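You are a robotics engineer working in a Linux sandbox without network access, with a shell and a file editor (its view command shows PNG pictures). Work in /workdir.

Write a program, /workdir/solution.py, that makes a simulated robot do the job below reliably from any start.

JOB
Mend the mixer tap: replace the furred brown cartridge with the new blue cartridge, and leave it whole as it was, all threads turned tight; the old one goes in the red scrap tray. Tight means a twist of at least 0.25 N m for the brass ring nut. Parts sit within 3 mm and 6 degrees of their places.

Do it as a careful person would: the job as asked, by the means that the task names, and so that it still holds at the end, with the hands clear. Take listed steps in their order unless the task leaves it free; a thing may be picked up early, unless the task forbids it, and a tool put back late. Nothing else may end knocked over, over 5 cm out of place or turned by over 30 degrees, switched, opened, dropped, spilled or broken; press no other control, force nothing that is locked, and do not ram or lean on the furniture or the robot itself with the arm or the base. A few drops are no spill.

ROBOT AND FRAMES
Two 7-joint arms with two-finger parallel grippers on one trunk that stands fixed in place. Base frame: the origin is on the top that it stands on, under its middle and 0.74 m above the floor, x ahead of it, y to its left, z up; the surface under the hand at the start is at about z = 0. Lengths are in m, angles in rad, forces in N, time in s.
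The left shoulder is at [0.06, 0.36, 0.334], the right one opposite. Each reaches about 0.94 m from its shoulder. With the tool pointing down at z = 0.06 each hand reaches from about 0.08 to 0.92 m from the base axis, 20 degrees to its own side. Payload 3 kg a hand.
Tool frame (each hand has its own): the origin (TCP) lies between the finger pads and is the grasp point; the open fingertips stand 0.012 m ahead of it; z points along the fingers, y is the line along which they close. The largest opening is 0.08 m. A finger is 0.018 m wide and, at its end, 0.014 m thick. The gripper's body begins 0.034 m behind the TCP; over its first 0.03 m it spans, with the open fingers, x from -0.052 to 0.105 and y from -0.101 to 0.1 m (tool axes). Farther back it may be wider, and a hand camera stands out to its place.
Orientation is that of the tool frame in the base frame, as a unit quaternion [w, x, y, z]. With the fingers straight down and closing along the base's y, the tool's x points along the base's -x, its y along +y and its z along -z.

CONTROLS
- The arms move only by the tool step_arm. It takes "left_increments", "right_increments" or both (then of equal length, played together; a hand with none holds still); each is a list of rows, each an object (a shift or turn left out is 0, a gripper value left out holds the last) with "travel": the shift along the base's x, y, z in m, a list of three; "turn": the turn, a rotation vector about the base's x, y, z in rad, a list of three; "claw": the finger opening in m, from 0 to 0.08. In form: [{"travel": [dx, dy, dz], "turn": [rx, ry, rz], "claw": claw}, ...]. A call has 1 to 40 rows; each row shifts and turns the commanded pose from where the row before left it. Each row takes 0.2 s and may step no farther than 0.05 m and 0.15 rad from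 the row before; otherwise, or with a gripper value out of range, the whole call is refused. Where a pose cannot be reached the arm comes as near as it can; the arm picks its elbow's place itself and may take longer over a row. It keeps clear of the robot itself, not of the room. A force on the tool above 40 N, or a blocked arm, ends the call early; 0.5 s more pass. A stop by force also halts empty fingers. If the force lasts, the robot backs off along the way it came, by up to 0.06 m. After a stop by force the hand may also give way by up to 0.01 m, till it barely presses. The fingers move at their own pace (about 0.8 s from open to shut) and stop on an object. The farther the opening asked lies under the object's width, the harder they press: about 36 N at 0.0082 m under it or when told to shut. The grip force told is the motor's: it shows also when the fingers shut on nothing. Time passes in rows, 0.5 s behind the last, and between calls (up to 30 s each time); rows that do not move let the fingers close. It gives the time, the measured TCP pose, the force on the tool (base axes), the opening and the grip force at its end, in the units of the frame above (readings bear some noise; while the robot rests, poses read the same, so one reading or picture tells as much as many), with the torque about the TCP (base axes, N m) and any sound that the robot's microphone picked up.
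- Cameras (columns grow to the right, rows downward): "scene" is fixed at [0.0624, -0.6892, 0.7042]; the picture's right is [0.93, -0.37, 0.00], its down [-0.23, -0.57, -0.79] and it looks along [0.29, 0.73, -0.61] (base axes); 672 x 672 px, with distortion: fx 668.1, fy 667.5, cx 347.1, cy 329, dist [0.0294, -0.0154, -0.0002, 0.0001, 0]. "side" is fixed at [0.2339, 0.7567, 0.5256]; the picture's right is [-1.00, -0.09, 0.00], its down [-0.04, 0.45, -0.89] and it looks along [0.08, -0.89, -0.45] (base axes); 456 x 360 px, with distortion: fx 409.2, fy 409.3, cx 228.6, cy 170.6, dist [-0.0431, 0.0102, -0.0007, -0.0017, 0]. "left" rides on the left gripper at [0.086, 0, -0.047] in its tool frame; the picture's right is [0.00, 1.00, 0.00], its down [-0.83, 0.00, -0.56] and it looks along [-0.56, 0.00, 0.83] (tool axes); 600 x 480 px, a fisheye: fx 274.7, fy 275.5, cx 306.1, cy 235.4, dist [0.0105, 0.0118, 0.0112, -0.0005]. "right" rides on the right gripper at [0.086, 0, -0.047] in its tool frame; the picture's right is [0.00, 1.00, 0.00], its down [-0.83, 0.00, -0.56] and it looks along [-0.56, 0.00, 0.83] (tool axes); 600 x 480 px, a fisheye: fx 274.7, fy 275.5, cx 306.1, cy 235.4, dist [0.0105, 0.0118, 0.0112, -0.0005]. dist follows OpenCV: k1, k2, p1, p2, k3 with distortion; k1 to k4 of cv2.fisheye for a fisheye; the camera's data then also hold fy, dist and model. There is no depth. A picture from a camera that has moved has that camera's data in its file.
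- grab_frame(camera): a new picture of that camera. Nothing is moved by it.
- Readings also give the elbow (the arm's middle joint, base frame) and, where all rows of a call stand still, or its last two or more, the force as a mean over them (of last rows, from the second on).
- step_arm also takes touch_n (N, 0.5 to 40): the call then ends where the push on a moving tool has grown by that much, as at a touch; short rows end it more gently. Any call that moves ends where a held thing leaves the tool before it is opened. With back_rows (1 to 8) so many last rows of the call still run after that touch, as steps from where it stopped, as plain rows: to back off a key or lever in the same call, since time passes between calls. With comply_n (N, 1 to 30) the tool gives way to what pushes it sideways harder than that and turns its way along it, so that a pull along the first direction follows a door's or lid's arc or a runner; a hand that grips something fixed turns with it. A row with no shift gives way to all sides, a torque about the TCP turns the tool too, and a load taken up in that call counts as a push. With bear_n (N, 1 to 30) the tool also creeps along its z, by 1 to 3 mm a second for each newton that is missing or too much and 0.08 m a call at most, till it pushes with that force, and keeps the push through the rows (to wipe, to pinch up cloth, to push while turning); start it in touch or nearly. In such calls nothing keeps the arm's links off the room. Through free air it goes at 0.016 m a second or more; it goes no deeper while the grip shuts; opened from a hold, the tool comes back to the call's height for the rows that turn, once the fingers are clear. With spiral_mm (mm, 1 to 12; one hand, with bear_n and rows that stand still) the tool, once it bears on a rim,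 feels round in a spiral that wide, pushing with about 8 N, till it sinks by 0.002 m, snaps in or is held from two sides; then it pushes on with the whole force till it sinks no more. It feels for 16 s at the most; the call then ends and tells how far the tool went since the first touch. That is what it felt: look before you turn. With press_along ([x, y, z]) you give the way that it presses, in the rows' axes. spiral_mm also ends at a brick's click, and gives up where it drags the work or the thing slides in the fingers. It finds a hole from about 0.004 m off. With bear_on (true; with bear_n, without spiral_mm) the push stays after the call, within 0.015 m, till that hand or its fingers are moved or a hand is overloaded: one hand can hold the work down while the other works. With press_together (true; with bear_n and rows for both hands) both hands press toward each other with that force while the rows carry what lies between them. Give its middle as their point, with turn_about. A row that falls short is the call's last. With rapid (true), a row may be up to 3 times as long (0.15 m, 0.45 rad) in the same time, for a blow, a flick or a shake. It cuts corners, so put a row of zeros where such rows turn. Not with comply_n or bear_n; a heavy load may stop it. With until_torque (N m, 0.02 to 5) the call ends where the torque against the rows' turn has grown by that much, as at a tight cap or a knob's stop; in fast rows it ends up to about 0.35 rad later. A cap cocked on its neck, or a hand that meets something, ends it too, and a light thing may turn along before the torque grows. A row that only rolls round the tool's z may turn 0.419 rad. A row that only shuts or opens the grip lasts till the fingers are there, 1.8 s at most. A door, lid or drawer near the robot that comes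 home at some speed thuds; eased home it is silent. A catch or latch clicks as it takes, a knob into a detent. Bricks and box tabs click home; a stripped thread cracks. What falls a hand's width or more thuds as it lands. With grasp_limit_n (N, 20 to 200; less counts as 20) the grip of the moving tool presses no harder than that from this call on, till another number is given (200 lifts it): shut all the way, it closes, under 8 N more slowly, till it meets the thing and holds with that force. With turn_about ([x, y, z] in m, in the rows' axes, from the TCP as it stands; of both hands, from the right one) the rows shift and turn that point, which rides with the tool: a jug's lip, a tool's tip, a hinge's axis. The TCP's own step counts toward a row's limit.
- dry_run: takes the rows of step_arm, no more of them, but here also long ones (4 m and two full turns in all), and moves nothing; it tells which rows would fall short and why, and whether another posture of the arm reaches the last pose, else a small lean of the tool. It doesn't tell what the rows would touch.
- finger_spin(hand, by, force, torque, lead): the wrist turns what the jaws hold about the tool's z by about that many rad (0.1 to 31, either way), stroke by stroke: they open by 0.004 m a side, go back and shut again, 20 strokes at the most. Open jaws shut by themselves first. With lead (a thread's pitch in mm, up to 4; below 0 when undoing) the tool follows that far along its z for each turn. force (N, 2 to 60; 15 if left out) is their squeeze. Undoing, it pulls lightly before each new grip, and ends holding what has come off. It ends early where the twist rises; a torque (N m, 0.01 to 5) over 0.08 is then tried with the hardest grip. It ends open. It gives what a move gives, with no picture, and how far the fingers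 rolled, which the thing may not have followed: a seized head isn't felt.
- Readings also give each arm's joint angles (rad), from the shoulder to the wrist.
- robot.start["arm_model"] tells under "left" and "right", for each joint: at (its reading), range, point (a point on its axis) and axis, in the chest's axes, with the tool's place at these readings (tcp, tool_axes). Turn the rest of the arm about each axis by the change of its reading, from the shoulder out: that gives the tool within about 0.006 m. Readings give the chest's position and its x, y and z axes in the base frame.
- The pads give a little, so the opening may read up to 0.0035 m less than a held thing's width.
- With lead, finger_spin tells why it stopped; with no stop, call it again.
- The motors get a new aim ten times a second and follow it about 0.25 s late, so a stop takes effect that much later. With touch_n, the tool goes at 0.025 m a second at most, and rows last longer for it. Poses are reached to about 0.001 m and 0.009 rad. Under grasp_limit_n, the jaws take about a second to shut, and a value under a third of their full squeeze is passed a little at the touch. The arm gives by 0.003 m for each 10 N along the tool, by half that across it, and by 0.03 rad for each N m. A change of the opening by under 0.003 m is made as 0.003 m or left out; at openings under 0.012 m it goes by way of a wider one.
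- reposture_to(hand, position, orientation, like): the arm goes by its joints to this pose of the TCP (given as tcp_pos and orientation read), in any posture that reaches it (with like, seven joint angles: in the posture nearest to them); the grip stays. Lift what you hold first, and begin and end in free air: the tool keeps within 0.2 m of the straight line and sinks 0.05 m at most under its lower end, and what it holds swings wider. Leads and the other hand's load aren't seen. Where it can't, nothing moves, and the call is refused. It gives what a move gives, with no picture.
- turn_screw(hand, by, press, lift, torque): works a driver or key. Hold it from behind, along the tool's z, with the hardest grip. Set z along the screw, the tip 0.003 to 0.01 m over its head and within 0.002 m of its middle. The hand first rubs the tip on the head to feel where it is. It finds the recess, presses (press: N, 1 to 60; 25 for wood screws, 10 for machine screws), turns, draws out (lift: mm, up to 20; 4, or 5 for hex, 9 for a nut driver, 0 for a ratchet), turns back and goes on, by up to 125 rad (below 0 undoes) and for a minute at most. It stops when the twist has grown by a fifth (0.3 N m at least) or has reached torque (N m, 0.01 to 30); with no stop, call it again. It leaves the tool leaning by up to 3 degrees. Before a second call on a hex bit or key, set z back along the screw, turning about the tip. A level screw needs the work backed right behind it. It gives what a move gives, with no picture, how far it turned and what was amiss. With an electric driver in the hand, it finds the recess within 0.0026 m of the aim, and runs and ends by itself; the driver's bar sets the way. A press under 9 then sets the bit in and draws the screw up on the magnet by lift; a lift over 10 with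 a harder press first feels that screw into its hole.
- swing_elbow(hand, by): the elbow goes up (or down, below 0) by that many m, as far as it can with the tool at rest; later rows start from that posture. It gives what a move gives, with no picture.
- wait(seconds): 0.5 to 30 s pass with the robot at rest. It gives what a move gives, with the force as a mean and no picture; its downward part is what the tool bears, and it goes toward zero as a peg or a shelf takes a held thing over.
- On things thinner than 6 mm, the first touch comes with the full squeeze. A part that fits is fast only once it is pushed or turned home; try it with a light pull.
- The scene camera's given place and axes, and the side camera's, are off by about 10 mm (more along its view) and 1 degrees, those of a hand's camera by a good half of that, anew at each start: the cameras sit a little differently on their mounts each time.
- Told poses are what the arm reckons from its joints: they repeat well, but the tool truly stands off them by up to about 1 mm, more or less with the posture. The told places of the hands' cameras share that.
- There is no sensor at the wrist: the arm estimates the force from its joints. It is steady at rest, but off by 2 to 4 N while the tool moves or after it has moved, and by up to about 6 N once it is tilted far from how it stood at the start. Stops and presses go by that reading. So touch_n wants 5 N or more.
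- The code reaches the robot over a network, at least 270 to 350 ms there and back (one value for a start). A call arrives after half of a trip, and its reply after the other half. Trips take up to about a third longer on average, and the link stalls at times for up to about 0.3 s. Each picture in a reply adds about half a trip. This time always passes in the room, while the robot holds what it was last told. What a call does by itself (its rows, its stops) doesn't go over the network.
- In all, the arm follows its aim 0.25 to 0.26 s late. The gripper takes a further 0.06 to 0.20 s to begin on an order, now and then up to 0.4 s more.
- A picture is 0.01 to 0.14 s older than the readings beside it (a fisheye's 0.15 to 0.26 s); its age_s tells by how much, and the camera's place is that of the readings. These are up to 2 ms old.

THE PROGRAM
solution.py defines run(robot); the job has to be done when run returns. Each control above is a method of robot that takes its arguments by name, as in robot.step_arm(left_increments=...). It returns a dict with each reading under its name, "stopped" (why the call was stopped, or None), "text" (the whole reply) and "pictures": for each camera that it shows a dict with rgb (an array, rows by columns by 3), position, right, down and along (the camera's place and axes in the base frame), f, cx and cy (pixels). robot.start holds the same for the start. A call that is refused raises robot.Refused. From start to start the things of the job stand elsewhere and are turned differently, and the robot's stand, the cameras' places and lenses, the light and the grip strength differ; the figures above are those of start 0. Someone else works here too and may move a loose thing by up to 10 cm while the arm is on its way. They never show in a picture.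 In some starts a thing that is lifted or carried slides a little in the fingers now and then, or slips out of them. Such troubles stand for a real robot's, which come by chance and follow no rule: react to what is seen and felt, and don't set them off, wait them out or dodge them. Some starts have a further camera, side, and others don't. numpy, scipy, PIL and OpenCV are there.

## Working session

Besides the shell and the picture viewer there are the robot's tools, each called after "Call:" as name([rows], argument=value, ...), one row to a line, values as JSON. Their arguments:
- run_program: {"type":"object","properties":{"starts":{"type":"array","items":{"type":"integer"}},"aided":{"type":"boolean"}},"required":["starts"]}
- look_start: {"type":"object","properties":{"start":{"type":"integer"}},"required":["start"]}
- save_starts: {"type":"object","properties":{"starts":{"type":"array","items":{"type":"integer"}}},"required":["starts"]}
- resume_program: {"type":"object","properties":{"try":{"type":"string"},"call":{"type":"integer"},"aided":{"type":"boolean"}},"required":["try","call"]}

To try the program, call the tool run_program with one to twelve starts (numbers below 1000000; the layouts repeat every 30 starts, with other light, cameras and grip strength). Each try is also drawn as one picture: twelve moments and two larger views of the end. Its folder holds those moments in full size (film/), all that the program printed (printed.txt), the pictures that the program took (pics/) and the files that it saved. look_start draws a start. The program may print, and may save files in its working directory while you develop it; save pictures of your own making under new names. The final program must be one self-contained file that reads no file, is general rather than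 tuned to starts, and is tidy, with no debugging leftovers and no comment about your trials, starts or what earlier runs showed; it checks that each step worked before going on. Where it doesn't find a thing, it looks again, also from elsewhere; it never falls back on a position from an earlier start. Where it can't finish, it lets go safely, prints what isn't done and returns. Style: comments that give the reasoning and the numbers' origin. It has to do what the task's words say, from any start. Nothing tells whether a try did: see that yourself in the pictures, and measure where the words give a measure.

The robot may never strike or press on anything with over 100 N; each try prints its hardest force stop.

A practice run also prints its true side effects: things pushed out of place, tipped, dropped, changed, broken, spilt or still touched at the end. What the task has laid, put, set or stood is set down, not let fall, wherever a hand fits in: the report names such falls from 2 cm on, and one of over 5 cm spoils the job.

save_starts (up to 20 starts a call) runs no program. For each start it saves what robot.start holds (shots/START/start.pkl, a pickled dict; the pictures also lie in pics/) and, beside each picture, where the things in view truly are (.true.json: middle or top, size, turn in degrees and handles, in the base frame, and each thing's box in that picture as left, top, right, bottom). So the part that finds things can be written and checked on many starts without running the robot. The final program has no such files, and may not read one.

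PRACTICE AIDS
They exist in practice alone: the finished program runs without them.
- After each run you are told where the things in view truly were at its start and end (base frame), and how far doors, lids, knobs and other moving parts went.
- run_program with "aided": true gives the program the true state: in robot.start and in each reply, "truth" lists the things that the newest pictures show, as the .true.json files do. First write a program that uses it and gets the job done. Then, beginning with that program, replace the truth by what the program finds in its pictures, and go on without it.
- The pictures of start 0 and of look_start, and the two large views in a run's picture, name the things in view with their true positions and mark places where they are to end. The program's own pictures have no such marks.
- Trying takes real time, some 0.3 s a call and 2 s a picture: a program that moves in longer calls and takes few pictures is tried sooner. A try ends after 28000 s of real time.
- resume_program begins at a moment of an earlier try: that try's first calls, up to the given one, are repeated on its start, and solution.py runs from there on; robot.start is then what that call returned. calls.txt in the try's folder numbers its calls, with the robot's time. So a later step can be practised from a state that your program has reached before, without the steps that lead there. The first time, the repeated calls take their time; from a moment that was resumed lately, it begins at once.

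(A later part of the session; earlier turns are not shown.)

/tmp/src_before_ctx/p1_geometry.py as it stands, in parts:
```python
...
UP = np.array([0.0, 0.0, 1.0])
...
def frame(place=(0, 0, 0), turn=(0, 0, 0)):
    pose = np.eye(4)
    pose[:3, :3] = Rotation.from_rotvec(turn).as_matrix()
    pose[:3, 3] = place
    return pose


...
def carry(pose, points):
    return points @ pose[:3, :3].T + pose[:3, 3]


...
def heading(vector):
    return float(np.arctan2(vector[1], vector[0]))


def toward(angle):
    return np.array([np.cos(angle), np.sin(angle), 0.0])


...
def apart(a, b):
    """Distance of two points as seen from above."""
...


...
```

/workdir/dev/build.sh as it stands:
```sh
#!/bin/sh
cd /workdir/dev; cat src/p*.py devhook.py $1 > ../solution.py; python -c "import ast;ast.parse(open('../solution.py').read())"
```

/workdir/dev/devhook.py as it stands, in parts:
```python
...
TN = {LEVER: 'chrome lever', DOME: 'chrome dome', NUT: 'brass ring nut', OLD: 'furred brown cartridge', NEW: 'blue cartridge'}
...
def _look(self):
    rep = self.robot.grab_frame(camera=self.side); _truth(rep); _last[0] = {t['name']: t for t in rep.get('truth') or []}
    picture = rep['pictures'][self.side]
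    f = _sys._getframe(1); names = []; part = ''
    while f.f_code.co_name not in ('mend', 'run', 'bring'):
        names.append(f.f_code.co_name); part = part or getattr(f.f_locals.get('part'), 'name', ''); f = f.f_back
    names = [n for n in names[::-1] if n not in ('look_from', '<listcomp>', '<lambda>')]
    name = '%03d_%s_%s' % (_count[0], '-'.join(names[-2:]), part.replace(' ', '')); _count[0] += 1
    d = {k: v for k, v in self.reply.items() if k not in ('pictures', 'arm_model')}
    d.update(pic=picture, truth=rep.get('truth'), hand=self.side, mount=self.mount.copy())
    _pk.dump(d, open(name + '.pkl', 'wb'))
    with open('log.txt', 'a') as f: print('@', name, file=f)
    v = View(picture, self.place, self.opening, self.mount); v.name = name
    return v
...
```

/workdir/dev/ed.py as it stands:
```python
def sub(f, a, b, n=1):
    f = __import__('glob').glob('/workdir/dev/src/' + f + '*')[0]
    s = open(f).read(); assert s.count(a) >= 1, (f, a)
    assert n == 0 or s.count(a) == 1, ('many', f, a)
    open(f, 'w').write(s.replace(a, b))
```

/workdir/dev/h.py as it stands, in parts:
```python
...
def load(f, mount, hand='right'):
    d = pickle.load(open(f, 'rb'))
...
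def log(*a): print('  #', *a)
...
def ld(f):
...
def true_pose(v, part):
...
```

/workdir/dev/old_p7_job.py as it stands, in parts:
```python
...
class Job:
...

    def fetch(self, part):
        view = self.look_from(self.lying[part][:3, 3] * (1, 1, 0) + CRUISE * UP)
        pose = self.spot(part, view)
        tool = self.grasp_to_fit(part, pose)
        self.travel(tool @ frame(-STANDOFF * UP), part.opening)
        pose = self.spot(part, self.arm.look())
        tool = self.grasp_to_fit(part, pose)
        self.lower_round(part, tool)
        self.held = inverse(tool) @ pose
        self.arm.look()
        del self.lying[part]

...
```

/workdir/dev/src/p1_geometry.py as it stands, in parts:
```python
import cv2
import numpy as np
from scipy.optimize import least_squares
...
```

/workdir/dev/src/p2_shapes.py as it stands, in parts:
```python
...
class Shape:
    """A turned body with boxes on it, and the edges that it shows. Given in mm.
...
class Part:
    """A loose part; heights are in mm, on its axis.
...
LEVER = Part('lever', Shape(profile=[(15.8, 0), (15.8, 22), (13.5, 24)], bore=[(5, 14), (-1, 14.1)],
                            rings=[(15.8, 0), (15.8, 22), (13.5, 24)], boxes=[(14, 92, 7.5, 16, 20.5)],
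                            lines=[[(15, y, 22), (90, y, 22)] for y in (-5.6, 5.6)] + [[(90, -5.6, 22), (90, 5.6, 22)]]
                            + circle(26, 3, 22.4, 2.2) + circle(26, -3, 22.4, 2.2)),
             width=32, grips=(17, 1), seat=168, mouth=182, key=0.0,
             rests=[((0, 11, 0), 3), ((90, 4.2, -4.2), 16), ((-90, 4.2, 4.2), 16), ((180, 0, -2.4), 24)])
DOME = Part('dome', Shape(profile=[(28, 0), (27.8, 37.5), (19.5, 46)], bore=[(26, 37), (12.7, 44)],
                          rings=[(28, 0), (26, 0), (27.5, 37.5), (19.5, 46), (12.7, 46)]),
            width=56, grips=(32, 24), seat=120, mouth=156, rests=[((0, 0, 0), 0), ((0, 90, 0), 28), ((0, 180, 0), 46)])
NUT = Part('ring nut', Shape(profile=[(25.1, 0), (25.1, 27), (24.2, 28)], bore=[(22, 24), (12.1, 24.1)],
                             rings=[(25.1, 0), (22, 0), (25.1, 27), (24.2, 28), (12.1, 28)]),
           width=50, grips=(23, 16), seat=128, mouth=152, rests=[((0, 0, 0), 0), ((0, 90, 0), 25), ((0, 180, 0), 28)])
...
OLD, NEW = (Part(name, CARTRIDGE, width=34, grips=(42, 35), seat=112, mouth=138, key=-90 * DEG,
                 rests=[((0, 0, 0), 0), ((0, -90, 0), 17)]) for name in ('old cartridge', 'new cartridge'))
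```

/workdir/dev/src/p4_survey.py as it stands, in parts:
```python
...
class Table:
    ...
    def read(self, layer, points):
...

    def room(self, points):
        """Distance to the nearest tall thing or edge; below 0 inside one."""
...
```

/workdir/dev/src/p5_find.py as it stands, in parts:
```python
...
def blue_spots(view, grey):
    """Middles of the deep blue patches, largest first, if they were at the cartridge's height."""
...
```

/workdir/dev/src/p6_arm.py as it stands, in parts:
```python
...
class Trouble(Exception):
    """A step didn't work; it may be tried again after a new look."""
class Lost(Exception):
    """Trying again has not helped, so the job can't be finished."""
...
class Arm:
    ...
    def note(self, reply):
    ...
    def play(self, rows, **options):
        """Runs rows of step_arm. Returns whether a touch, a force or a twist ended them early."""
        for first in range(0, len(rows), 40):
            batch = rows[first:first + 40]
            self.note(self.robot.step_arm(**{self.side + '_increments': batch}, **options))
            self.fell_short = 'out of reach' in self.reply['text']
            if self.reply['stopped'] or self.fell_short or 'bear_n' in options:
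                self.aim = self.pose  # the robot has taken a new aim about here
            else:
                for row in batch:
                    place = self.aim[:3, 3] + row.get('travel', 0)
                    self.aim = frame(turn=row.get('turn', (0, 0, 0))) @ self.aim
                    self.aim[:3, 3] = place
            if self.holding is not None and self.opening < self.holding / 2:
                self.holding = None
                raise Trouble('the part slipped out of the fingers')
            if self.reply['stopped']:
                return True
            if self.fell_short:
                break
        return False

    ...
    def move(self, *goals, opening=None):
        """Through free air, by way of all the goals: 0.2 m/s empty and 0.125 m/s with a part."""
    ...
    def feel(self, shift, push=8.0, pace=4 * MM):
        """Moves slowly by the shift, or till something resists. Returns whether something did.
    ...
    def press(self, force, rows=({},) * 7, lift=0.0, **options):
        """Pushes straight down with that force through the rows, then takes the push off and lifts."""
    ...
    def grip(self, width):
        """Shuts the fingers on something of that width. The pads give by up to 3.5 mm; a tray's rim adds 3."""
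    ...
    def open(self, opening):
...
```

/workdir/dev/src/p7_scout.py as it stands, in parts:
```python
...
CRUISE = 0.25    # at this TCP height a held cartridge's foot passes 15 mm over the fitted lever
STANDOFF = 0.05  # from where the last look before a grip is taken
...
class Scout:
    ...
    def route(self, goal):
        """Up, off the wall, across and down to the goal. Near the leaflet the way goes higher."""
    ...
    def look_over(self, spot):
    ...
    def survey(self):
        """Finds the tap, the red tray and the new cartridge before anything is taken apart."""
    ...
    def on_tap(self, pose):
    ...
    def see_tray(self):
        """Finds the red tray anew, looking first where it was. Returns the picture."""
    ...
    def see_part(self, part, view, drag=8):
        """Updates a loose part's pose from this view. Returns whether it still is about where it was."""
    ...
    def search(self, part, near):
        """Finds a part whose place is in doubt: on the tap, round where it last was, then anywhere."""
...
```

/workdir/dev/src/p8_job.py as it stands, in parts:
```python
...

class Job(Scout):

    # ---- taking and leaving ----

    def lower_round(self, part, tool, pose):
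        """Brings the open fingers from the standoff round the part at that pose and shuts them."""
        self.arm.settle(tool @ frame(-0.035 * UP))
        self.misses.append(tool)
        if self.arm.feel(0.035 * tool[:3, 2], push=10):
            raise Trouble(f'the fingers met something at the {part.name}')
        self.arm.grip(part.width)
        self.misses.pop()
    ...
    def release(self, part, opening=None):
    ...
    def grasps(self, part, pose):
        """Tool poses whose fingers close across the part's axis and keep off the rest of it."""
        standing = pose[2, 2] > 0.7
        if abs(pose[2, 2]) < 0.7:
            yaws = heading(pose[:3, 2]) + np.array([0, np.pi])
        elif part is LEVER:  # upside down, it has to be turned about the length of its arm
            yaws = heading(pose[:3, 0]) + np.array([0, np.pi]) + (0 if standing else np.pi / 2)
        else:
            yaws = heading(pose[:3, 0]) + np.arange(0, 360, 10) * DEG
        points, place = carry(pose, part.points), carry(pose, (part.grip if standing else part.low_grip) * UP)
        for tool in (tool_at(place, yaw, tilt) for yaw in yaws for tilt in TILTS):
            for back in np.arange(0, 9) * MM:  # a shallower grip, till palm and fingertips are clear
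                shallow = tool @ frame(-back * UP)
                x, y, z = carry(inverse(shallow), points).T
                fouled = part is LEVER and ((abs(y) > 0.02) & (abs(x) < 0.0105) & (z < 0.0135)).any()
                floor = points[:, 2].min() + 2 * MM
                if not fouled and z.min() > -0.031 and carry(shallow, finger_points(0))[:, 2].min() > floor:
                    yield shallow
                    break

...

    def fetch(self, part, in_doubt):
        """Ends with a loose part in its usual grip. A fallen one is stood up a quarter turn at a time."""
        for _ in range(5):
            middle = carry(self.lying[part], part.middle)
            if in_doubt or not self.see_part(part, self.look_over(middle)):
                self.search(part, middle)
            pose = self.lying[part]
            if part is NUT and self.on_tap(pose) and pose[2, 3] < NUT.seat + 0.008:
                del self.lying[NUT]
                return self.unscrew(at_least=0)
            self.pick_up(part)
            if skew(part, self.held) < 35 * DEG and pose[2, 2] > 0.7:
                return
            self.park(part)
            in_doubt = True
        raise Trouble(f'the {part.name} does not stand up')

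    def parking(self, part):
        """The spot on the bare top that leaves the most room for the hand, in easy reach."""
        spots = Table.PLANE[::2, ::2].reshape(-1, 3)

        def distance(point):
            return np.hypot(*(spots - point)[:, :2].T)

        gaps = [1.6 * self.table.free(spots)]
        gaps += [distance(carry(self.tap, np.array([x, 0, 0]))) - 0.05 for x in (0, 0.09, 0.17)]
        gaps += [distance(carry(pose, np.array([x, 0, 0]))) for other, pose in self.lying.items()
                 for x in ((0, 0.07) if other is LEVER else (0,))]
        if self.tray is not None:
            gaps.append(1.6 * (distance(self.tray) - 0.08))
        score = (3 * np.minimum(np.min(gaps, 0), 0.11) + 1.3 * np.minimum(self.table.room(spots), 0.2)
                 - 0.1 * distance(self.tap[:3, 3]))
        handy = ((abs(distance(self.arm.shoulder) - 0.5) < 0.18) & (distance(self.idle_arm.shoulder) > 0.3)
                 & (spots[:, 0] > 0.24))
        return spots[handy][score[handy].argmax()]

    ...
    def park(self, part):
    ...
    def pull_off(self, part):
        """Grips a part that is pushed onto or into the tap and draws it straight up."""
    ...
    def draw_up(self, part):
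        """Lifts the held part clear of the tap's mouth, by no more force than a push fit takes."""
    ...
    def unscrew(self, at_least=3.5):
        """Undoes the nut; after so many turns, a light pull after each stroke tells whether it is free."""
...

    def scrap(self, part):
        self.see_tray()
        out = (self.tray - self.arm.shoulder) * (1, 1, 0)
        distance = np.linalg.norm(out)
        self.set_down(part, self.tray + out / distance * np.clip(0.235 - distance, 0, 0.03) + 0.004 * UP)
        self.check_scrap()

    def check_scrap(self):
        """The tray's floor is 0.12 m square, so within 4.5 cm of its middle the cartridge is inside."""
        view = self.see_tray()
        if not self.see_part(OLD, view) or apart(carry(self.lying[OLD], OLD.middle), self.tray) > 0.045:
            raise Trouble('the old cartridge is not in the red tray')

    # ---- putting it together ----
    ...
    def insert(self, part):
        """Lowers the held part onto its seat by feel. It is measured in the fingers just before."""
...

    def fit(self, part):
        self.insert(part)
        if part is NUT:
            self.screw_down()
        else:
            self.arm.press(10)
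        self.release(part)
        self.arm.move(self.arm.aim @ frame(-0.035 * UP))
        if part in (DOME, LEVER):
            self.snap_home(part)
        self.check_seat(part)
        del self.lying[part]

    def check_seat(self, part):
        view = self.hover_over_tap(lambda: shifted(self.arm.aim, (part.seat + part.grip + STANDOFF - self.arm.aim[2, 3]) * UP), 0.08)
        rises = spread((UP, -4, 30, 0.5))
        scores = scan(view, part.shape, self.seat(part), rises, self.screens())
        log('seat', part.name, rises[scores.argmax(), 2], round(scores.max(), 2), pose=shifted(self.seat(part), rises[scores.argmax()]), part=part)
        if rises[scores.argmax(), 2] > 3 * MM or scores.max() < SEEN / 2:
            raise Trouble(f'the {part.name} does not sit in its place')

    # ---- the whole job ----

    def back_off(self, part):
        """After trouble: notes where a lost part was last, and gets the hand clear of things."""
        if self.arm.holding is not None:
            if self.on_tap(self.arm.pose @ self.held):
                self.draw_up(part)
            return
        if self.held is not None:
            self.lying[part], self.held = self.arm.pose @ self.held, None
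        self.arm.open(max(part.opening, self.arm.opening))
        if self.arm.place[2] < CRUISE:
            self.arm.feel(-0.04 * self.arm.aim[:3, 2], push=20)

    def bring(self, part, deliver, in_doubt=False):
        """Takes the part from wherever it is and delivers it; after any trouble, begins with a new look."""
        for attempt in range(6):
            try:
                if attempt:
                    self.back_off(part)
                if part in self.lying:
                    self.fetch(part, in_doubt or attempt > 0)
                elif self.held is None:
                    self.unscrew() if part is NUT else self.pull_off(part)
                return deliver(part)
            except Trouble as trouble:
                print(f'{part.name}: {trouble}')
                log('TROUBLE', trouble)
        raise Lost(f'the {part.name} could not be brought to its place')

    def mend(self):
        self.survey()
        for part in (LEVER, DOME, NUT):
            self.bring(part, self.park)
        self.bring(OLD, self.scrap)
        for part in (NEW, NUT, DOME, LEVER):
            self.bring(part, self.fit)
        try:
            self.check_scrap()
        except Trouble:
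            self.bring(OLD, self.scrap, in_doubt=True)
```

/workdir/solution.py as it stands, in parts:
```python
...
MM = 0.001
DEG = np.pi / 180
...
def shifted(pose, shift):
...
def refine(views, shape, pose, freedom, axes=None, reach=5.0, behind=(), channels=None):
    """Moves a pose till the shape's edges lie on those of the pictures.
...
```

```bash
cd /workdir/runs; grep '^# shake' 02[134]_*/log.txt | sed 's/.log.txt:# shake//' | tr '\n' ';'; echo; sed -n 78,99p 024_start38/log.txt | cut -c1-170; for d in 024_*; do awk '/^# pressed lever/{n=NR} /heard/{if($1!="#"){h=NR;l=$0}} END{if(h>n && n>0) print FILENAME, l}' $d/log.txt; done
cat > /tmp/bias.py <<'E'
import sys,re; sys.path.insert(0,'/workdir/dev')
from h import *
res={}
for r in sorted(glob.glob('/workdir/runs/02[1345]_*')):
    L=open(r+'/log.txt').read().split('\n')
    ax=[]
    for f in sorted(glob.glob(r+'/00*.pkl')):
        for t in pickle.load(open(f,'rb'))['truth'] or []:
            if t['name']=='chrome dome': ax.append(t['centre'])
    for i,l in enumerate(L):
        m=re.match(r'@ (\d+_fit-insert_(\w+))',l)
        if not m: continue
        part={'newcartridge':NEW,'ringnut':NUT,'dome':DOME,'lever':LEVER}[m[2]]
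        v=ld(r+'/'+m[1]+'.pkl'); p=true_pose(v,part)
        j=i+1
        while not L[j].startswith('# foot') and j<len(L)-1: j+=1
        mv=[x for x in L[i+1:j] if x.startswith('[')]
        mv=[x for x in mv if 'stopped' not in x]
        if not mv or p is None or not L[j].startswith('# foot'): continue
        P=np.array(re.search(r'p=\[(.*?)\]',mv[-1])[1].split(),float)
        off=(p[:2,3]+P[:2]-v.tool[:2,3]-ax[0][:2])*1000
        herr=np.array(re.search(r'ERR \[(.*?)\]',L[i+1])[1].split(),float)
        R=v.tool[:2,:2]
        res.setdefault(part.name,[]).append([*(R.T@off),*(R.T@herr[:2]),herr[2],float(L[j].split()[-1])*1000])
for k,a in res.items():
    a=np.array(a); print(k,len(a),'mean',a.mean(0).round(2),'sd',a.std(0).round(2))
print(np.array(res['new cartridge']).round(1))
E
python /tmp/bias.py
```

```text
021_start0 0.28 0.1;021_start16 0.28 0.1;021_start3 0.31 0.11;021_start5 0.31 0.08;023_start2 0.31 0.08;023_start6 0.06 0.28;023_start6 0.28 0.09;023_start7 0.1 0.28;023_start7 0.32 0.07;023_start7 0.22 0.04;023_start9 0.32 0.12;024_start30 0.31 0.1;024_start31 0.11 0.16;024_start31 0.27 0.09;024_start33 0.31 0.08;024_start34 0.28 0.09;024_start35 0.27 0.11;024_start36 0.28 0.11;024_start37 0.07 0.18;024_start37 0.06 0.15;024_start37 0.06 0.17;024_start37 0.24 0.06;024_start38 0.06 0.25;024_start38 0.28 0.08;024_start39 0.09 0.24;024_start39 0.08 0.22;024_start39 0.31 0.08;024_start40 0.3 0.09;024_start41 0.3 0.06;024_start42 0.29 0.07;
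[143.9] r p=[ 0.3144 -0.0519  0.2507] yaw=-179.5 lean=[0.2 0.1] F=[ 0.2 -0.6 -0.4] Tz=-0.07 w=0.0562 g=28 j7=0.63 
[149.5] r p=[ 0.5099 -0.3795  0.0669] yaw=179.8 lean=[0.  0.1] F=[-0.2 -0.4  0.1] Tz=-0.01 w=0.0562 g=28 j7=0.01 
@ 017_park-set_down_dome
# held dome 0.31 at [ 0.51  -0.379  0.057] tilt 1 ERR [-0.4  0.8 -0.9]  truetilt 0
[151.2] r p=[ 0.5104 -0.3802  0.0583] yaw=179.7 lean=[ 0.1 -0.3] F=[0.5 0.4 0.4] Tz=-0.02 w=0.0562 g=29 j7=0.00 
[154.0] r p=[ 0.5114 -0.3803  0.0325] yaw=179.7 lean=[ 0.1 -0.3] F=[-0.2 -0.5  0.8] Tz=0.15 w=0.0562 g=28 j7=0.01 stopped in row 9 (right hand): the force on the tool cha
[155.3] r p=[ 0.5112 -0.3803  0.0325] yaw=179.7 lean=[ 0.1 -0.3] F=[-0.1 -0.2  0.6] Tz=0.20 w=0.0562 g=29 j7=0.01 stopped in row 2 (right hand): the force on the tool cha
[157.2] r p=[ 0.5102 -0.3804  0.0324] yaw=179.7 lean=[ 0.1 -0.3] F=[ 0.1 -0.5  0.1] Tz=0.23 w=0.0781 g=0 j7=0.01 
[158.2] r p=[ 0.5099 -0.3803  0.0441] yaw=179.7 lean=[ 0.1 -0.3] F=[-0.5 -0.7 -1. ] Tz=0.13 w=0.0781 g=0 j7=0.01 
@ 018_set_down-shake_off_dome
# shake 0.06 0.25
[159.9] r p=[ 0.5103 -0.3794  0.0324] yaw=-180.0 lean=[ 0.1 -0.6] F=[-0.3 -1.4 -0.4] Tz=0.14 w=0.0782 g=0 j7=0.01 
[162.2] r p=[ 0.5108 -0.38    0.0124] yaw=180.0 lean=[ 0.  -0.5] F=[-3.6 -0.9 12.3] Tz=0.07 w=0.0781 g=0 j7=0.02 
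[163.3] r p=[ 0.5111 -0.3798  0.0124] yaw=180.0 lean=[ 0.  -0.6] F=[ 0.1 -0.9  5.5] Tz=0.13 w=0.0781 g=0 j7=0.02 
[164.6] r p=[ 0.5105 -0.3798  0.0125] yaw=-180.0 lean=[ 0.1 -0.6] F=[-0.7 -1.8 -0.6] Tz=0.04 w=0.0562 g=29 j7=0.01 stops so far: 1, the hardest at 40 N | stopped in row 1
[166.1] r p=[ 0.511  -0.3786  0.0125] yaw=-179.9 lean=[ 0.  -0.5] F=[-0.3 -1.1  0.5] Tz=0.00 w=0.0784 g=0 j7=0.02 stops so far: 1, the hardest at 40 N
[167.3] r p=[ 0.5107 -0.3781  0.0445] yaw=-179.8 lean=[-0.5 -0.7] F=[ 1.2  0.1 -0.1] Tz=-0.09 w=0.0784 g=0 j7=0.02 stops so far: 1, the hardest at 40 N
@ 019_set_down-shake_off_dome
# shake 0.28 0.08
[169.4] r p=[ 0.5103 -0.3784  0.0947] yaw=-179.9 lean=[-0.5 -0.7] F=[-1.3 -1.2 -1.8] Tz=0.08 w=0.0784 g=0 j7=-0.00 stops so far: 1, the hardest at 40 N
@ 020_park-set_down_dome
# see dome 0.39 at [ 0.511 -0.379  0.023] tilt 0 ERR [-0.3  0.   0. ]  truetilt 0
new cartridge 21 mean [-1.5  -0.31  1.19  0.15  0.46  6.01] sd [ 0.72  0.64  0.55  0.58  0.69 10.12]
ring nut 16 mean [-0.18 -0.5   0.14  0.03 -0.51  4.05] sd [0.67 0.48 0.63 0.65 0.68 0.59]
dome 15 mean [-1.3  -0.38  1.17  0.07 -0.03  1.51] sd [0.66 0.51 0.63 0.68 0.71 0.73]
lever 16 mean [-0.01 -0.4   0.16 -0.06  0.17  1.59] sd [0.6  0.56 0.73 0.66 0.45 2.68]
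[[-0.6 -0.6  1.3  1.4  1.8  2.2]
 [-1.5  0.5  0.9 -0.   1.   0.6]
 [-1.5  0.7  1.9 -0.8 -0.4 -0.2]
 [ 0.4 -0.3  0.1  1.1 -0.3  0.2]
 [-0.7 -0.4  0.4 -0.   0.8  0.4]
 [-1.6 -1.   1.   0.5 -0.1  0. ]
 [-2.4  1.2  1.6  0.2  0.7  0.8]
 [-2.2  0.3  1.7 -0.6  0.3 23.7]
 [-2.4 -0.6  1.5 -0.2  1.1  0.7]
 [-1.8 -1.1  1.4  0.7  0.5  0.2]
 [-1.4 -0.3  0.2  0.4  0.1 23.5]
 [-0.6 -0.5  0.1  0.3  0.2  0.3]
 [-1.7  0.   1.2 -0.3 -0.5 -0.1]
 [-1.3 -1.6  0.9  0.5 -0.5 -0.1]
 [-0.6 -0.5  1.   0.2  0.7  0.2]
 [-1.4  0.4  1.  -1.1 -0.8 -0.5]
 [-1.6 -0.7  1.5  0.1  0.7  0.4]
 [-2.4 -1.   1.5  0.1  1.  24.4]
 [-2.2 -0.9  1.8 -0.2  1.5  0.6]
 [-2.2 -0.   2.  -0.   1.  24.4]
 [-1.6 -0.4  1.6  0.7  0.9 24.4]]
```

```bash
cd /workdir/dev; ls; grep -l 'grasp_limit' *.py /workdir/runs/*/solution.py | head -30; cat > /tmp/bias2.py <<'E'
import sys,re,copy; sys.path.insert(0,'/workdir/dev')
from h import *
def scaled(shape,k,kz):
    s=copy.deepcopy(shape); K=np.array([k,k,kz])
    s.profile=s.profile*(k,kz); s.bore=s.bore*(k,kz); s.boxes=s.boxes*(k,k,k,kz,kz)
    s.fixed=[np.hstack([f[:,:3]*K,f[:,3:]]) for f in s.fixed]; return s
rng=np.random.default_rng(0)
for part,nm in ((NEW,'newcartridge'),(DOME,'dome')):
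    vs=[ld(f) for f in sorted(glob.glob('/workdir/runs/02[134]_*/*insert*_'+nm+'.pkl'))]
    vs=[(v,true_pose(v,part)) for v in vs]; vs=[(v,p) for v,p in vs if p is not None]
    for k,kz,fz in ((1,1,2),(1,1,.5),(1.01,1,2),(1.01,1,.5),(1.02,1,2),(1.02,1,.5),(1.01,1.01,2),(1.01,1.01,.5)):
        sh=scaled(part.shape,k,kz); E=[]
        for v,p in vs:
            R=v.tool[:3,:3]
            q,a=refine([v],sh,shifted(p,R@(rng.normal(size=3)*(1,.3,.3)*MM)),(2*MM,1*MM,fz*MM,.015,.04,.04),R,reach=3)
            E.append([*(R.T@(q[:3,3]-p[:3,3]))*1000,np.arcsin((R.T@q[:3,2])[0])/DEG,a])
        E=np.array(E); print(nm,len(E),k,kz,fz,E.mean(0).round(2),E.std(0).round(2))
E
python /tmp/bias2.py
```

```text
build.sh
bundle.py
d1.py
d2.py
d3.py
d4.py
d5.py
d6.py
d7.py
dbase.py
devhook.py
e1.py
e10.py
e2.py
e3.py
e4.py
e5.py
e6.py
e7.py
e8.py
e9.py
ed.py
fix1.npy
h.py
mont.py
mount1.npy
mounts16.pkl
old_p7_job.py
src
t1.py
t2.py
t3.py
t4.py
t5.py
t6.py
v0.py
xlib.py
d3.py
e2.py
e3.py
e5.py
e6.py
/workdir/runs/006_start3/solution.py
/workdir/runs/007_start3/solution.py
/workdir/runs/009_start3/solution.py
/workdir/runs/010_start3/solution.py
/workdir/runs/019_start1/solution.py
/workdir/runs/019_start2/solution.py
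/workdir/runs/019_start32/solution.py
/workdir/runs/019_start34/solution.py
/workdir/runs/019_start4/solution.py
/workdir/runs/019_start7/solution.py
newcartridge 42 1 1 2 [ 1.19  0.15 -0.33  0.8   0.5 ] [0.54 0.63 0.57 3.16 0.02]
newcartridge 42 1 1 0.5 [ 1.17  0.15 -0.28  0.75  0.5 ] [0.54 0.63 0.48 3.12 0.02]
newcartridge 42 1.01 1 2 [0.76 0.15 0.03 0.54 0.5 ] [0.54 0.63 0.57 3.17 0.02]
newcartridge 42 1.01 1 0.5 [0.76 0.15 0.03 0.54 0.5 ] [0.54 0.63 0.48 3.14 0.02]
newcartridge 42 1.02 1 2 [0.33 0.15 0.38 0.28 0.49] [0.54 0.63 0.56 3.17 0.02]
newcartridge 42 1.02 1 0.5 [0.28 0.15 0.31 0.43 0.49] [0.6  0.64 0.47 3.17 0.02]
newcartridge 42 1.01 1.01 2 [0.34 0.15 0.56 0.8  0.5 ] [0.55 0.63 0.57 3.16 0.02]
newcartridge 42 1.01 1.01 0.5 [0.31 0.15 0.43 1.01 0.49] [0.67 0.63 0.49 3.17 0.02]
dome 30 1 1 2 [0.61 0.17 0.14 0.55 0.27] [1.24 0.68 0.89 0.77 0.05]
dome 30 1 1 0.5 [0.99 0.11 0.15 0.39 0.28] [0.61 0.71 0.64 0.86 0.02]
dome 30 1.01 1 2 [0.45 0.08 0.49 0.17 0.28] [0.62 0.69 0.76 0.92 0.02]
dome 30 1.01 1 0.5 [0.47 0.09 0.39 0.41 0.28] [0.62 0.66 0.64 0.49 0.02]
dome 30 1.02 1 2 [-0.08  0.08  0.76  0.2   0.27] [0.63 0.63 0.77 0.57 0.02]
dome 30 1.02 1 0.5 [-0.01  0.04  0.63  0.25  0.27] [0.63 0.66 0.69 0.66 0.03]
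dome 30 1.01 1.01 2 [0.15 0.07 0.9  0.4  0.28] [0.66 0.74 0.74 0.75 0.03]
dome 30 1.01 1.01 0.5 [0.24 0.08 0.77 0.46 0.28] [0.64 0.71 0.63 0.92 0.03]
```

```bash
cd /workdir/dev; cat d3.py | head -60; tail -n 12 /workdir/runs/019_start*/printed.txt | cut -c1-200 | head -80
```

```text
TN = {LEVER: 'chrome lever', DOME: 'chrome dome', NUT: 'brass ring nut', OLD: 'furred brown cartridge', NEW: 'blue cartridge'}
def _spot(self, part, view):
    t = TRUTH[TN[part]]; c = np.array(t['centre']); log('truth', {k: v for k, v in t.items() if k != 'box'})
    yaw = t['yaw'] * DEG
    if part is NEW:
        yaw -= np.pi / 2
        return upright(*(c - 0.0017 * toward(yaw))[:2], t['foot_top_z'][0], yaw)
    if part is LEVER:
        R = upright(0, 0, 0, yaw) @ frame(turn=(0, t['tilt'] * DEG, 0))
        p = c - R[:3, :3] @ np.array([0.038, 0, 0.012]); p[2] = 0.016 * np.sin(t['tilt'] * DEG)
        return frame(p) @ R
    return upright(*c[:2], t['foot_top_z'][0], yaw)
Job.spot = _spot
Job.in_hand = lambda self, part, view: None
_l2 = Arm.look
def _look3(self):
    import sys
    f = sys._getframe(1); names = []; part = ''
    while f.f_code.co_name not in ('mend', 'run'):
        names.append(f.f_code.co_name); part = part or getattr(f.f_locals.get('part'), 'name', ''); f = f.f_back
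    self.tag = '-'.join(names[::-1][:2]) + '_' + part.replace(' ', '')
    return _l2(self)
Arm.look = _look3


def tr(job, part, keep=False):
    rep = job.arm.robot.grab_frame(camera='right'); _truth(rep); return TRUTH[TN[part]]
def run(robot):
    job = Job(robot); arm = job.arm; rng = np.random.default_rng(int(1e4 * arm.place[0]))
    try:
        job.survey(); job.lying[NEW] = job.spot(NEW, None)
        out = []
        for k in range(6):
            job.pull_off(LEVER, (0, np.pi))
            arm.settle(job.offer(LEVER, LEVER.mouth + 0.003)); arm.sounds = ''
            arm.feel(-(LEVER.mouth - LEVER.seat + 0.006) * UP, pace=2.5 * MM)
            if k % 2 == 0 or (arm.pose @ job.held)[2, 3] - LEVER.seat > 0.004: arm.press(25 if k % 2 == 0 else 12)
            a = arm.sounds; arm.sounds = ''
            arm.open(LEVER.opening); arm.move(shifted(arm.aim, 0.028 * UP)); b = arm.sounds; arm.sounds = ''
            t1 = tr(job, LEVER)['tilt']
            arm.play([{'claw': 0.0}, {}]); arm.feel(-0.015 * UP, pace=2.5 * MM); z0 = arm.place[2]; arm.press(25); z1 = arm.place[2]
            arm.move(shifted(arm.aim, 0.03 * UP)); arm.open(0.054)
            t = tr(job, LEVER)
            out.append('%s/%s/%d>%s/%d %.1f %.1f' % (a[7:], b[7:], t1, arm.sounds[7:], t['tilt'], z0 * 1000 - 200, z1 * 1000 - 200))
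        print(' | '.join(out))
        job.pull_off(LEVER, (0, np.pi)); job.park(LEVER)
        job.pull_off(DOME, np.arange(-90, 270, 30) * DEG); job.park(DOME)
        stuck = []
        for k in range(30):
            c = np.array(tr(job, DOME)['centre']) if k == 0 else np.array(t['centre'])
            tool = tool_at((c[0] + rng.normal() * 0.001, c[1] + rng.normal() * 0.001, DOME.grip), np.pi + rng.uniform(-.3, .3))
            arm.move(tool)
            limit = (200, 20)[k % 2]
            arm.play([{'claw': 0.0}, {}, {}], grasp_limit_n=limit); w = arm.opening
            arm.move(shifted(arm.aim, 0.015 * UP)); arm.move(shifted(arm.aim, -0.0152 * UP))
            arm.open(DOME.opening); arm.move(shifted(arm.aim, 0.012 * UP))
            t = tr(job, DOME)
            if t['centre'][2] > 0.026:
                res = [limit, w]
                for name in ('wait', 'push', 'regrip', 'twist'):
==> /workdir/runs/019_start1/printed.txt <==
snap//0>/0 4.6 4.5 | //0>snap/0 5.8 4.6 | snap//0>/0 4.7 4.6 | //0>snap/0 5.8 4.5 | snap//0>/0 4.7 4.6 | //0>snap/0 5.9 4.6
TROUBLE the hand met something on its way ['run', 'move'] [ 0.5404 -0.2919  0.0321] ['snap//0>/0 4.6 4.5', '//0>snap/0 5.8 4.6', 'snap//0>/0 4.7 4.6', '//0>snap/0 5.8 4.5', 'snap//0>/0 4.7 4.6', '//0>

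==> /workdir/runs/019_start2/printed.txt <==
TROUBLE the hand met something on its way ['run', 'move'] [0.3295 0.1291 0.2165] []

==> /workdir/runs/019_start32/printed.txt <==
snap//0>pop/0 0.9 0.8 | //0>snap/0 5.5 4.3 | snap//0>pop/0 0.8 -0.3 | //0>snap/0 5.4 4.2 | snap//0>/0 4.3 4.2 | //0>snap/0 5.5 4.2
TROUBLE the hand met something on its way ['run', 'move'] [ 0.5211 -0.3227  0.0317] ['snap//0>pop/0 0.9 0.8', '//0>snap/0 5.5 4.3', 'snap//0>pop/0 0.8 -0.3', '//0>snap/0 5.4 4.2', 'snap//0>/0 4.3 4.2'

==> /workdir/runs/019_start34/printed.txt <==
snap//0>/0 5.2 5.2 | //0>snap/0 6.2 5.1 | snap//0>/0 5.1 5.1 | //0>snap/0 6.2 5.1 | snap//0>pop/0 1.7 -2.9 | //0>snap/0 6.4 5.1
stuck [[20, 0.0563, ('wait', 0.035), ('push', 0.023)], [20, 0.0565, ('wait', 0.034), ('push', 0.035), ('regrip', 0.023)]]

==> /workdir/runs/019_start4/printed.txt <==
snap//0>/0 4.8 4.8 | //0>snap/0 5.9 4.7 | snap//0>/0 4.7 4.6 | //0>snap/0 5.9 4.8 | snap//0>/0 4.7 4.6 | //0>snap/0 6.0 5.6
TROUBLE the hand met something on its way ['run', 'move'] [ 0.5088 -0.3312  0.0323] ['snap//0>/0 4.8 4.8', '//0>snap/0 5.9 4.7', 'snap//0>/0 4.7 4.6', '//0>snap/0 5.9 4.8', 'snap//0>/0 4.7 4.6', '//0>

==> /workdir/runs/019_start7/printed.txt <==
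snap//0>/0 4.3 4.2 | //0>snap/0 5.8 4.7 | snap//0>/0 4.7 4.6 | //0>snap/0 5.7 4.4 | /snap/0>/0 4.6 4.5 | //0>snap/0 5.8 4.5
TROUBLE the hand met something on its way ['run', 'move'] [ 0.4733 -0.2783  0.032 ] ['snap//0>/0 4.3 4.2', '//0>snap/0 5.8 4.7', 'snap//0>/0 4.7 4.6', '//0>snap/0 5.7 4.4', '/snap/0>/0 4.6 4.5', '//0>
```

```bash
cd /workdir/dev; python - <<'EOF'
from ed import sub
sub('p2', """DOME = Part('dome', Shape(profile=[(28, 0), (27.8, 37.5), (19.5, 46)], bore=[(26, 37), (12.7, 44)],
                          rings=[(28, 0), (26, 0), (27.5, 37.5), (19.5, 46), (12.7, 46)]),""",
"""DOME = Part('dome', Shape(profile=[(28.5, 0), (28.3, 37.5), (19.9, 46)], bore=[(26.5, 37), (13, 44)],
                          rings=[(28.5, 0), (26.5, 0), (28, 37.5), (19.9, 46), (13, 46)]),""")
sub('p2', """CARTRIDGE = Shape(profile=[(17.3, 1.5), (17.3, 39.3), (11.4, 40), (11.4, 50)],
                  rings=[(17.3, 1.5), (17.5, 7.2), (17.5, 10.8), (17.3, 39.3), (11.4, 40), (10.4, 50)],
                  boxes=[(-4.7, 4.7, 4.7, 50, 69.5), (16.5, 20.5, 2.6, 8.7, 22.2)])
LUG = Shape(boxes=[(17.5, 20.5, 2.6, 13, 22.2)], step=1)""", """CARTRIDGE = Shape(profile=[(17.7, 1.5), (17.7, 39.3), (11.6, 40), (11.6, 50)],
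                  rings=[(17.7, 1.5), (17.9, 7.2), (17.9, 10.8), (17.7, 39.3), (11.6, 40), (10.6, 50)],
                  boxes=[(-4.8, 4.8, 4.8, 50, 69.5), (16.9, 20.9, 2.6, 8.7, 22.2)])
LUG = Shape(boxes=[(17.9, 20.9, 2.6, 13, 22.2)], step=1)""")
sub('p8', """        if self.on_tap(pose):
            self.draw_up(part)

    def fetch""", """        if self.on_tap(pose):
            self.draw_up(part)
        else:
            self.arm.move(self.arm.aim @ frame(-STANDOFF * UP))  # back along the way that is known to be free

    def fetch""")
sub('p8', """        for _ in range(4):
            self.arm.move(shifted(down, 0.012 * UP))""", """        for _ in range(8):
            self.arm.move(shifted(down, 0.012 * UP))""")
sub('p8', """            self.arm.press(10)
            self.arm.play([{'claw': 0.0}, {}])""", """            self.arm.press(10, lift=0.004)
            self.arm.play([{'claw': 0.0}, {}])""")
sub('p8', "for force in (28, 30, 30):", "for force in (28, 30, 28, 30, 30):")
EOF
cd ../runs; grep '^#' 023_start1/log.txt | sed -n 5,40p | cut -c1-150 | sed 's/np.float64//g'; grep -n '^@' 023_start1/log.txt | sed -n 14,30p | tr '\n' ' '
```

```text
# lug [0.34, 0.15, 0.15, 0.16] at [0.347 0.225 0.039] tilt 0 ERR [ 1.1 -0.3 -1. ] dyaw -0.2 truetilt 0
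# placing 0.0 lean 0
# DROP lever
# TROUBLE injected
# candidates lever [((0.22), array([0.336, 0.271, 0.006])), ((0.36), array([0.347, 0.18 , 0.01 ])), ((0.35), array([0.19
# candidates lever [((0.12), array([0.349, 0.177, 0.002])), ((0.2), array([0.348, 0.179, 0.006])), ((0.18), array([0.352
# examine lever 4 0.2 at [0.348 0.179 0.006] tilt 98 ERR [154.6 133.5  -7.4] dyaw -168.9 truetilt 90
# candidates lever [((0.16), array([0.196, 0.049, 0.009])), ((0.23), array([0.166, 0.053, 0.01 ])), ((0.34), array([0.19
# examine lever 4 0.34 at [0.193 0.045 0.011] tilt 87 ERR [ 0.5 -0.5 -2.4] dyaw -0.5 truetilt 90
# grasp 9.03 skew 72
# see lever 0.38 at [0.194 0.046 0.011] tilt 87 ERR [ 0.7  0.1 -2.4] dyaw -1.0 truetilt 90
# placing 2.57 lean 29
# held lever 0.34 at [0.212 0.132 0.061] tilt 29 ERR [ 0.2 -1.4 -0.4] dyaw 0.2 truetilt 32
# see lever 0.14 at [0.206 0.125 0.008] tilt 11 ERR [ 3.2 -0.9 -5.5] dyaw 0.1 truetilt 90
# candidates lever [((0.22), array([0.204, 0.12 , 0.004])), ((0.35), array([0.346, 0.18 , 0.01 ])), ((0.38), array([0.20
# candidates lever [((0.17), array([0.204, 0.129, 0.01 ])), ((0.21), array([0.178, 0.14 , 0.01 ])), ((0.36), array([0.20
# examine lever 4 0.36 at [0.203 0.125 0.011] tilt 89 ERR [ 0.4 -0.6 -1.5] dyaw 0.9 truetilt 90
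# grasp 4.36 skew 79
# see lever 0.38 at [0.203 0.126 0.011] tilt 89 ERR [-0.1 -0.4 -1.5] dyaw 0.7 truetilt 90
# placing 3.08 lean 88
# held lever 0.3 at [0.238 0.158 0.047] tilt 92 ERR [ 0.5 -0.2 -0.6] dyaw 1.0 truetilt 90
# see lever 0.38 at [0.237 0.158 0.013] tilt 89 ERR [-0.7 -0.7 -0.3] dyaw 0.7 truetilt 90
# candidates lever [((0.24), array([0.389, 0.239, 0.005])), ((0.37), array([0.347, 0.18 , 0.01 ])), ((0.37), array([0.34
# candidates lever [((0.13), array([0.35 , 0.179, 0.005])), ((0.19), array([0.348, 0.18 , 0.006])), ((0.19), array([0.35
# examine lever 4 0.19 at [0.351 0.181 0.009] tilt 107 ERR [113.3  21.6  -3.6] dyaw 92.6 truetilt 90
# candidates lever [((0.1), array([0.3  , 0.225, 0.009])), ((0.18), array([0.284, 0.219, 0.012])), ((0.17), array([0.304
# examine lever 4 0.18 at [0.284 0.219 0.012] tilt 108 ERR [46.3 59.8 -0.9] dyaw 0.1 truetilt 90
# candidates lever [((0.1), array([0.402, 0.22 , 0.007])), ((0.18), array([0.394, 0.222, 0.007])), ((0.15), array([0.416
# examine lever 4 0.18 at [0.394 0.222 0.007] tilt 99 ERR [155.9  62.8  -6. ] dyaw -2.7 truetilt 90
# candidates lever [((0.23), array([0.236, 0.155, 0.003])), ((0.26), array([ 0.059, -0.04 ,  0.011])), ((0.28), array([0
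# candidates lever [((0.17), array([0.235, 0.158, 0.007])), ((0.2), array([0.233, 0.158, 0.01 ])), ((0.34), array([0.238
# examine lever 4 0.34 at [0.238 0.158 0.01 ] tilt 89 ERR [ 0.1 -0.6 -2.5] dyaw 0.8 truetilt 90
# grasp 3.62 skew 69
# see lever 0.39 at [0.241 0.16  0.01 ] tilt 89 ERR [ 3.3  0.6 -2.5] dyaw 0.2 truetilt 90
# placing 2.47 lean 28
# held lever 0.35 at [0.214 0.131 0.061] tilt 30 ERR [ 0.7 -0.9  1. ] dyaw 0.9 truetilt 30
50:@ 013_pull_off-hover_over_tap_lever 66:@ 014_search-look_over_lever 70:@ 015_examine-look_round_lever 73:@ 016_examine-look_round_lever 76:@ 017_examine-look_round_lever 79:@ 018_examine-look_round_lever 84:@ 019_examine-look_round_lever 87:@ 020_examine-look_round_lever 90:@ 021_examine-look_round_lever 93:@ 022_examine-look_round_lever 99:@ 023_fetch-pick_up_lever 107:@ 024_park-set_down_lever 114:@ 025_park-set_down_lever 118:@ 026_search-look_over_lever 122:@ 027_examine-look_round_lever 125:@ 028_examine-look_round_lever 128:@ 029_examine-look_round_lever 
```

```bash
cd /workdir/dev; python - <<'EOF'
from ed import sub
sub('p8', """            for back in np.arange(0, 9) * MM:  # a shallower grip, till palm and fingertips are clear
""", """            # Ever shallower grips, till palm and fingertips are clear. A fallen lever is taken by its
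            # very foot, and with the tips alone so that the foot can come down before them.
            for back in np.arange(7 if part is LEVER and not standing else 0, 9) * MM:
""")
sub('p8', """(distance(self.idle_arm.shoulder) > 0.3)
                 & (spots[:, 0] > 0.24))""", """(distance(self.idle_arm.shoulder) > 0.42)
                 & (spots[:, 0] > 0.26))""")
s=open('src/p8_job.py').read()
a=s.index("    def back_off(self, part):")
s=s[:a]+'''    def back_off(self, part):
        """After trouble: notes where a lost part was last, and gets the hand clear of things."""
        if self.arm.holding is None:
            if self.held is not None:
                self.lying[part], self.held = self.arm.pose @ self.held, None
            if self.arm.opening < part.opening:
                self.arm.open(part.opening)
            if self.arm.place[2] < CRUISE - 0.01:
                self.arm.feel(-0.04 * self.arm.aim[:3, 2], push=20)
        elif self.on_tap(self.arm.pose @ self.held):
            self.draw_up(part)
        if self.arm.fell_short:  # the robot's own body is in the way; there is most room in front of it
            self.arm.feel(0.03 * toward(heading((0.4, -0.1, 0) - self.arm.place)) + 0.01 * UP, push=20)

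    def persist(self, step, part):
        """Runs a step till it works. After any trouble it begins with a new look for the part."""
        for attempt in range(8):
            try:
                if attempt:
                    self.back_off(part)
                return step(self, part, attempt > 0)
            except Trouble as trouble:
                print(f'Trying again, as {trouble}.')
                log('TROUBLE', trouble)
        raise Lost('trying again has not helped')

    def take(self, part, in_doubt):
        """Ends with the part in the fingers, from the tap or from wherever it lies."""
        if part in self.lying:
            self.fetch(part, in_doubt)
        elif self.held is None and part is NUT:
            self.unscrew()
        elif self.held is None:
            self.pull_off(part)

    def look_first(self, part, _):
        """Nothing is taken apart before the tap and the spare have been found."""
        self.search(part, self.survey())

    def lay_aside(self, part, in_doubt):
        if part in self.lying:  # it has slipped, and may be where it would be in the way
            self.take(part, in_doubt)
        self.take(part, in_doubt)
        self.park(part)
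'''
EOF
sed -n '/def survey/,/def measure_tap/p' src/p7_scout.py
```

```text
    def survey(self):
        """Finds the tap, the red tray and the new cartridge before anything is taken apart."""
        aside = np.array([0.24, 0.88, 0.42])
        self.idle_arm.move(tool_at(aside, self.idle_arm.middle_yaw(aside)))
        views = [self.look_from(np.array([0.36, -0.27, 0.40]))]
        for x, y in ((0.30, 0.05), (0.24, -0.05), (0.38, 0.12), (0.30, 0.0)):
            views.append(self.look_from(np.array([x, y, 0.40])))
            if self.measure_tap(spot_tap(views[-1]), views):
                break
        else:
            raise Trouble('the tap was not found')
        self.tray = self.table.red_tray(views[0])
        spots = [spot for view in views[1:] for spot in blue_spots(view, self.table.grey) if self.table.room(spot) > 0]
        self.search(NEW, spots[0] if spots else self.tap[:3, 3] * (1, 1, 0))

    def measure_tap(self, guesses, views):
```

```bash
cd /workdir/dev; python - <<'EOF'
from ed import sub
s=open('src/p8_job.py').read()
a=s.index("    def back_off(self, part):")
s=s[:a]+'''    def back_off(self, part):
        """After trouble: notes where a lost part was last, and gets the hand clear of things."""
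        cornered = self.arm.fell_short
        if self.arm.holding is None:
            if self.held is not None:
                self.lying[part], self.held = self.arm.pose @ self.held, None
            self.arm.open(max(part.opening, self.arm.opening))
            if self.arm.place[2] < CRUISE - 0.01:
                self.arm.feel(-0.04 * self.arm.aim[:3, 2], push=20)
        elif self.on_tap(self.arm.pose @ self.held):
            self.draw_up(part)
        if cornered:  # the robot's own body is in the way; there is most room well in front of it
            self.arm.feel(0.03 * toward(heading((0.4, -0.1, 0) - self.arm.place)) + 0.01 * UP, push=20)

    def persist(self, step, part):
        """Runs a step till it works. After any trouble it begins again with a new look for the part."""
        for self.setbacks in range(8):
            try:
                if self.setbacks:
                    self.back_off(part)
                return step(part)
            except Trouble as trouble:
                print(f'Setback: {trouble}.')
                log('TROUBLE', trouble)
        raise Lost('trying again has not helped')

    def let_go(self, part):
        """Sets down what is held, on a free spot or else by feel right below, and takes the hand up."""
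        if self.arm.holding is not None and self.setbacks > 3:
            self.arm.feel(-0.3 * UP)
            self.release(part)
        elif self.arm.holding is not None:
            self.park(part)
        self.back_off(part)
        self.arm.move(self.route(self.arm.aim)[0])


def run(robot):
    job = Job(robot)
    steps = [('find the tap and the new cartridge', job.prepare, NEW),
             ('take off the lever', job.lay_aside, LEVER),
             ('take off the dome', job.lay_aside, DOME),
             ('unscrew the ring nut', job.lay_aside, NUT),
             ('put the old cartridge in the red tray', job.scrap, OLD),
             ('fit the new cartridge', job.fit, NEW),
             ('screw the ring nut tight', job.fit, NUT),
             ('fit the dome', job.fit, DOME),
             ('fit the lever', job.fit, LEVER),
             ('see that the old cartridge is still in the tray', job.recheck_scrap, OLD)]
    for index, (_, step, part) in enumerate(steps):
        try:
            job.persist(step, part)
        except Lost as reason:
            print(f'Giving up: {reason}. Not done:', '; '.join(text for text, _, _ in steps[index:]) + '.')
            with contextlib.suppress(Lost):
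                job.persist(job.let_go, part)
            return
    print('The tap is mended.')
'''
open('src/p8_job.py','w').write(s)
sub('p1', "import cv2\n", "import contextlib\n\nimport cv2\n")
sub('p8', '''class Job(Scout):

''', '''class Job(Scout):
    setbacks = 0  # in the present step

''')
sub('p8', '''    def fetch(self, part, in_doubt):
        """Ends with a loose part in its usual grip. A fallen one is stood up a quarter turn at a time."""
        for _ in range(5):
            middle = carry(self.lying[part], part.middle)
            if in_doubt or not self.see_part(part, self.look_over(middle)):''', '''    def fetch(self, part):
        """Ends with a loose part in its usual grip. A fallen one is stood up a quarter turn at a time."""
        for turns in range(5):
            middle = carry(self.lying[part], part.middle)
            if self.setbacks or turns or not self.see_part(part, self.look_over(middle)):''')
sub('p8', '''            self.park(part)
            in_doubt = True
        raise Trouble(f'the {part.name} does not stand up')
''', '''            self.park(part)
        raise Trouble(f'the {part.name} does not stand up')

    def take(self, part):
        """Ends with the part in the fingers, be it from its seat or from wherever it lies."""
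        if part in self.lying:
            self.fetch(part)
        elif self.held is None and part is NUT:
            self.unscrew()
        elif self.held is None:
            self.pull_off(part)
''')
sub('p8', '''    def scrap(self, part):
        self.see_tray()
        out''', '''    def lay_aside(self, part):
        self.take(part)
        self.park(part)

    def scrap(self, part):
        if self.setbacks > 2 and part in self.lying and self.is_scrapped():
            return  # it has slipped into the tray, and lies too close to the rim to be gripped
        self.take(part)
        self.see_tray()
        out''')
sub('p8', '''        self.check_scrap()

    def check_scrap(self):
        """The tray's floor is 0.12 m square, so within 4.5 cm of its middle the cartridge is inside."""
        view = self.see_tray()
        if not self.see_part(OLD, view) or apart(carry(self.lying[OLD], OLD.middle), self.tray) > 0.045:
            raise Trouble('the old cartridge is not in the red tray')
''', '''        if not self.is_scrapped():
            raise Trouble('the old cartridge is not in the red tray')

    def is_scrapped(self):
        """The tray is 0.13 m square, so within 5.5 cm of its middle the cartridge is inside the rim."""
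        view = self.see_tray()
        return self.see_part(OLD, view) and apart(carry(self.lying[OLD], OLD.middle), self.tray) < 0.055

    def recheck_scrap(self, part):
        if self.setbacks:
            self.scrap(part)
        elif not self.is_scrapped():
            raise Trouble('the old cartridge is no longer in the red tray')
''')
sub('p8', '''    def fit(self, part):
        self.insert(part)''', '''    def fit(self, part):
        self.take(part)
        self.insert(part)''')
sub('p8', '''    # ---- the whole job ----

''', '''    # ---- the whole job ----

    def prepare(self, spare):
        """Nothing is taken apart before the tap and the spare have been found."""
        views = self.survey()
        spots = [spot for view in views for spot in blue_spots(view, self.table.grey) if self.table.room(spot) > 0]
        self.search(spare, spots[0] if spots else self.tap[:3, 3] * (1, 1, 0))

''')
sub('p7', '''        """Finds the tap, the red tray and the new cartridge before anything is taken apart."""''', '''        """Finds the tap and the red tray and maps the table. Returns the pictures from over the tap."""''')
sub('p7', '''        spots = [spot for view in views[1:] for spot in blue_spots(view, self.table.grey) if self.table.room(spot) > 0]
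        self.search(NEW, spots[0] if spots else self.tap[:3, 3] * (1, 1, 0))
''', '''        return views[1:]
''')
sub('p6', '''            self.note(self.robot.step_arm(**{self.side + '_increments': batch}, **options))
''', '''            try:
                self.note(self.robot.step_arm(**{self.side + '_increments': batch}, **options))
            except self.robot.Refused as refusal:
                raise Trouble(f'the robot refused a move ({refusal})') from None
''')
EOF
cat > d5.py <<'E'
E
cat > d7.py <<'E'
# fault injection: parts are let fall in motion, somewhere on their way
_travel = Job.travel; _persist = Job.persist; _now = [None]; _rng = [None]
def _persist2(self, step, part):
    _now[0] = part
    if _rng[0] is None: _rng[0] = np.random.default_rng(int(1e4 * self.arm.place[0]) + SEED)
    return _persist(self, step, part)
Job.persist = _persist2
def _travel2(self, goal, opening=None):
    part, arm, rng = _now[0], self.arm, _rng[0]
    if arm.holding is not None and DROPS.get(part, 0) > 0 and rng.random() < CHANCE:
        rows = arm.rows(self.route(goal), 0.025)
        if len(rows) > 6:
            DROPS[part] -= 1
            k = int(rng.integers(0, min(len(rows) - 3, 22))); rows[k]['claw'] = 0.08; arm.holding = None
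            arm.play(rows[:k + 3] + [{}] * 5)
            rep = arm.robot.grab_frame(camera='right'); t = {x['name']: x for x in rep['truth']}.get(TN[part])
            print('DROP', part.name, arm.place.round(2), '->', t and (t['centre'], t['tilt'])); log('DROP', part.name)
            raise Trouble('injected')
    _travel(self, goal, opening)
Job.travel = _travel2
SEED = 1
CHANCE = 0.6
DROPS = {LEVER: 1, DOME: 1, NUT: 1, OLD: 1, NEW: 1}
E
sed -i "s/not in ('mend', 'run', 'bring')/not in ('run', 'persist', '_persist2')/" devhook.py; ./build.sh d7.py
```

```text
(no output)
```

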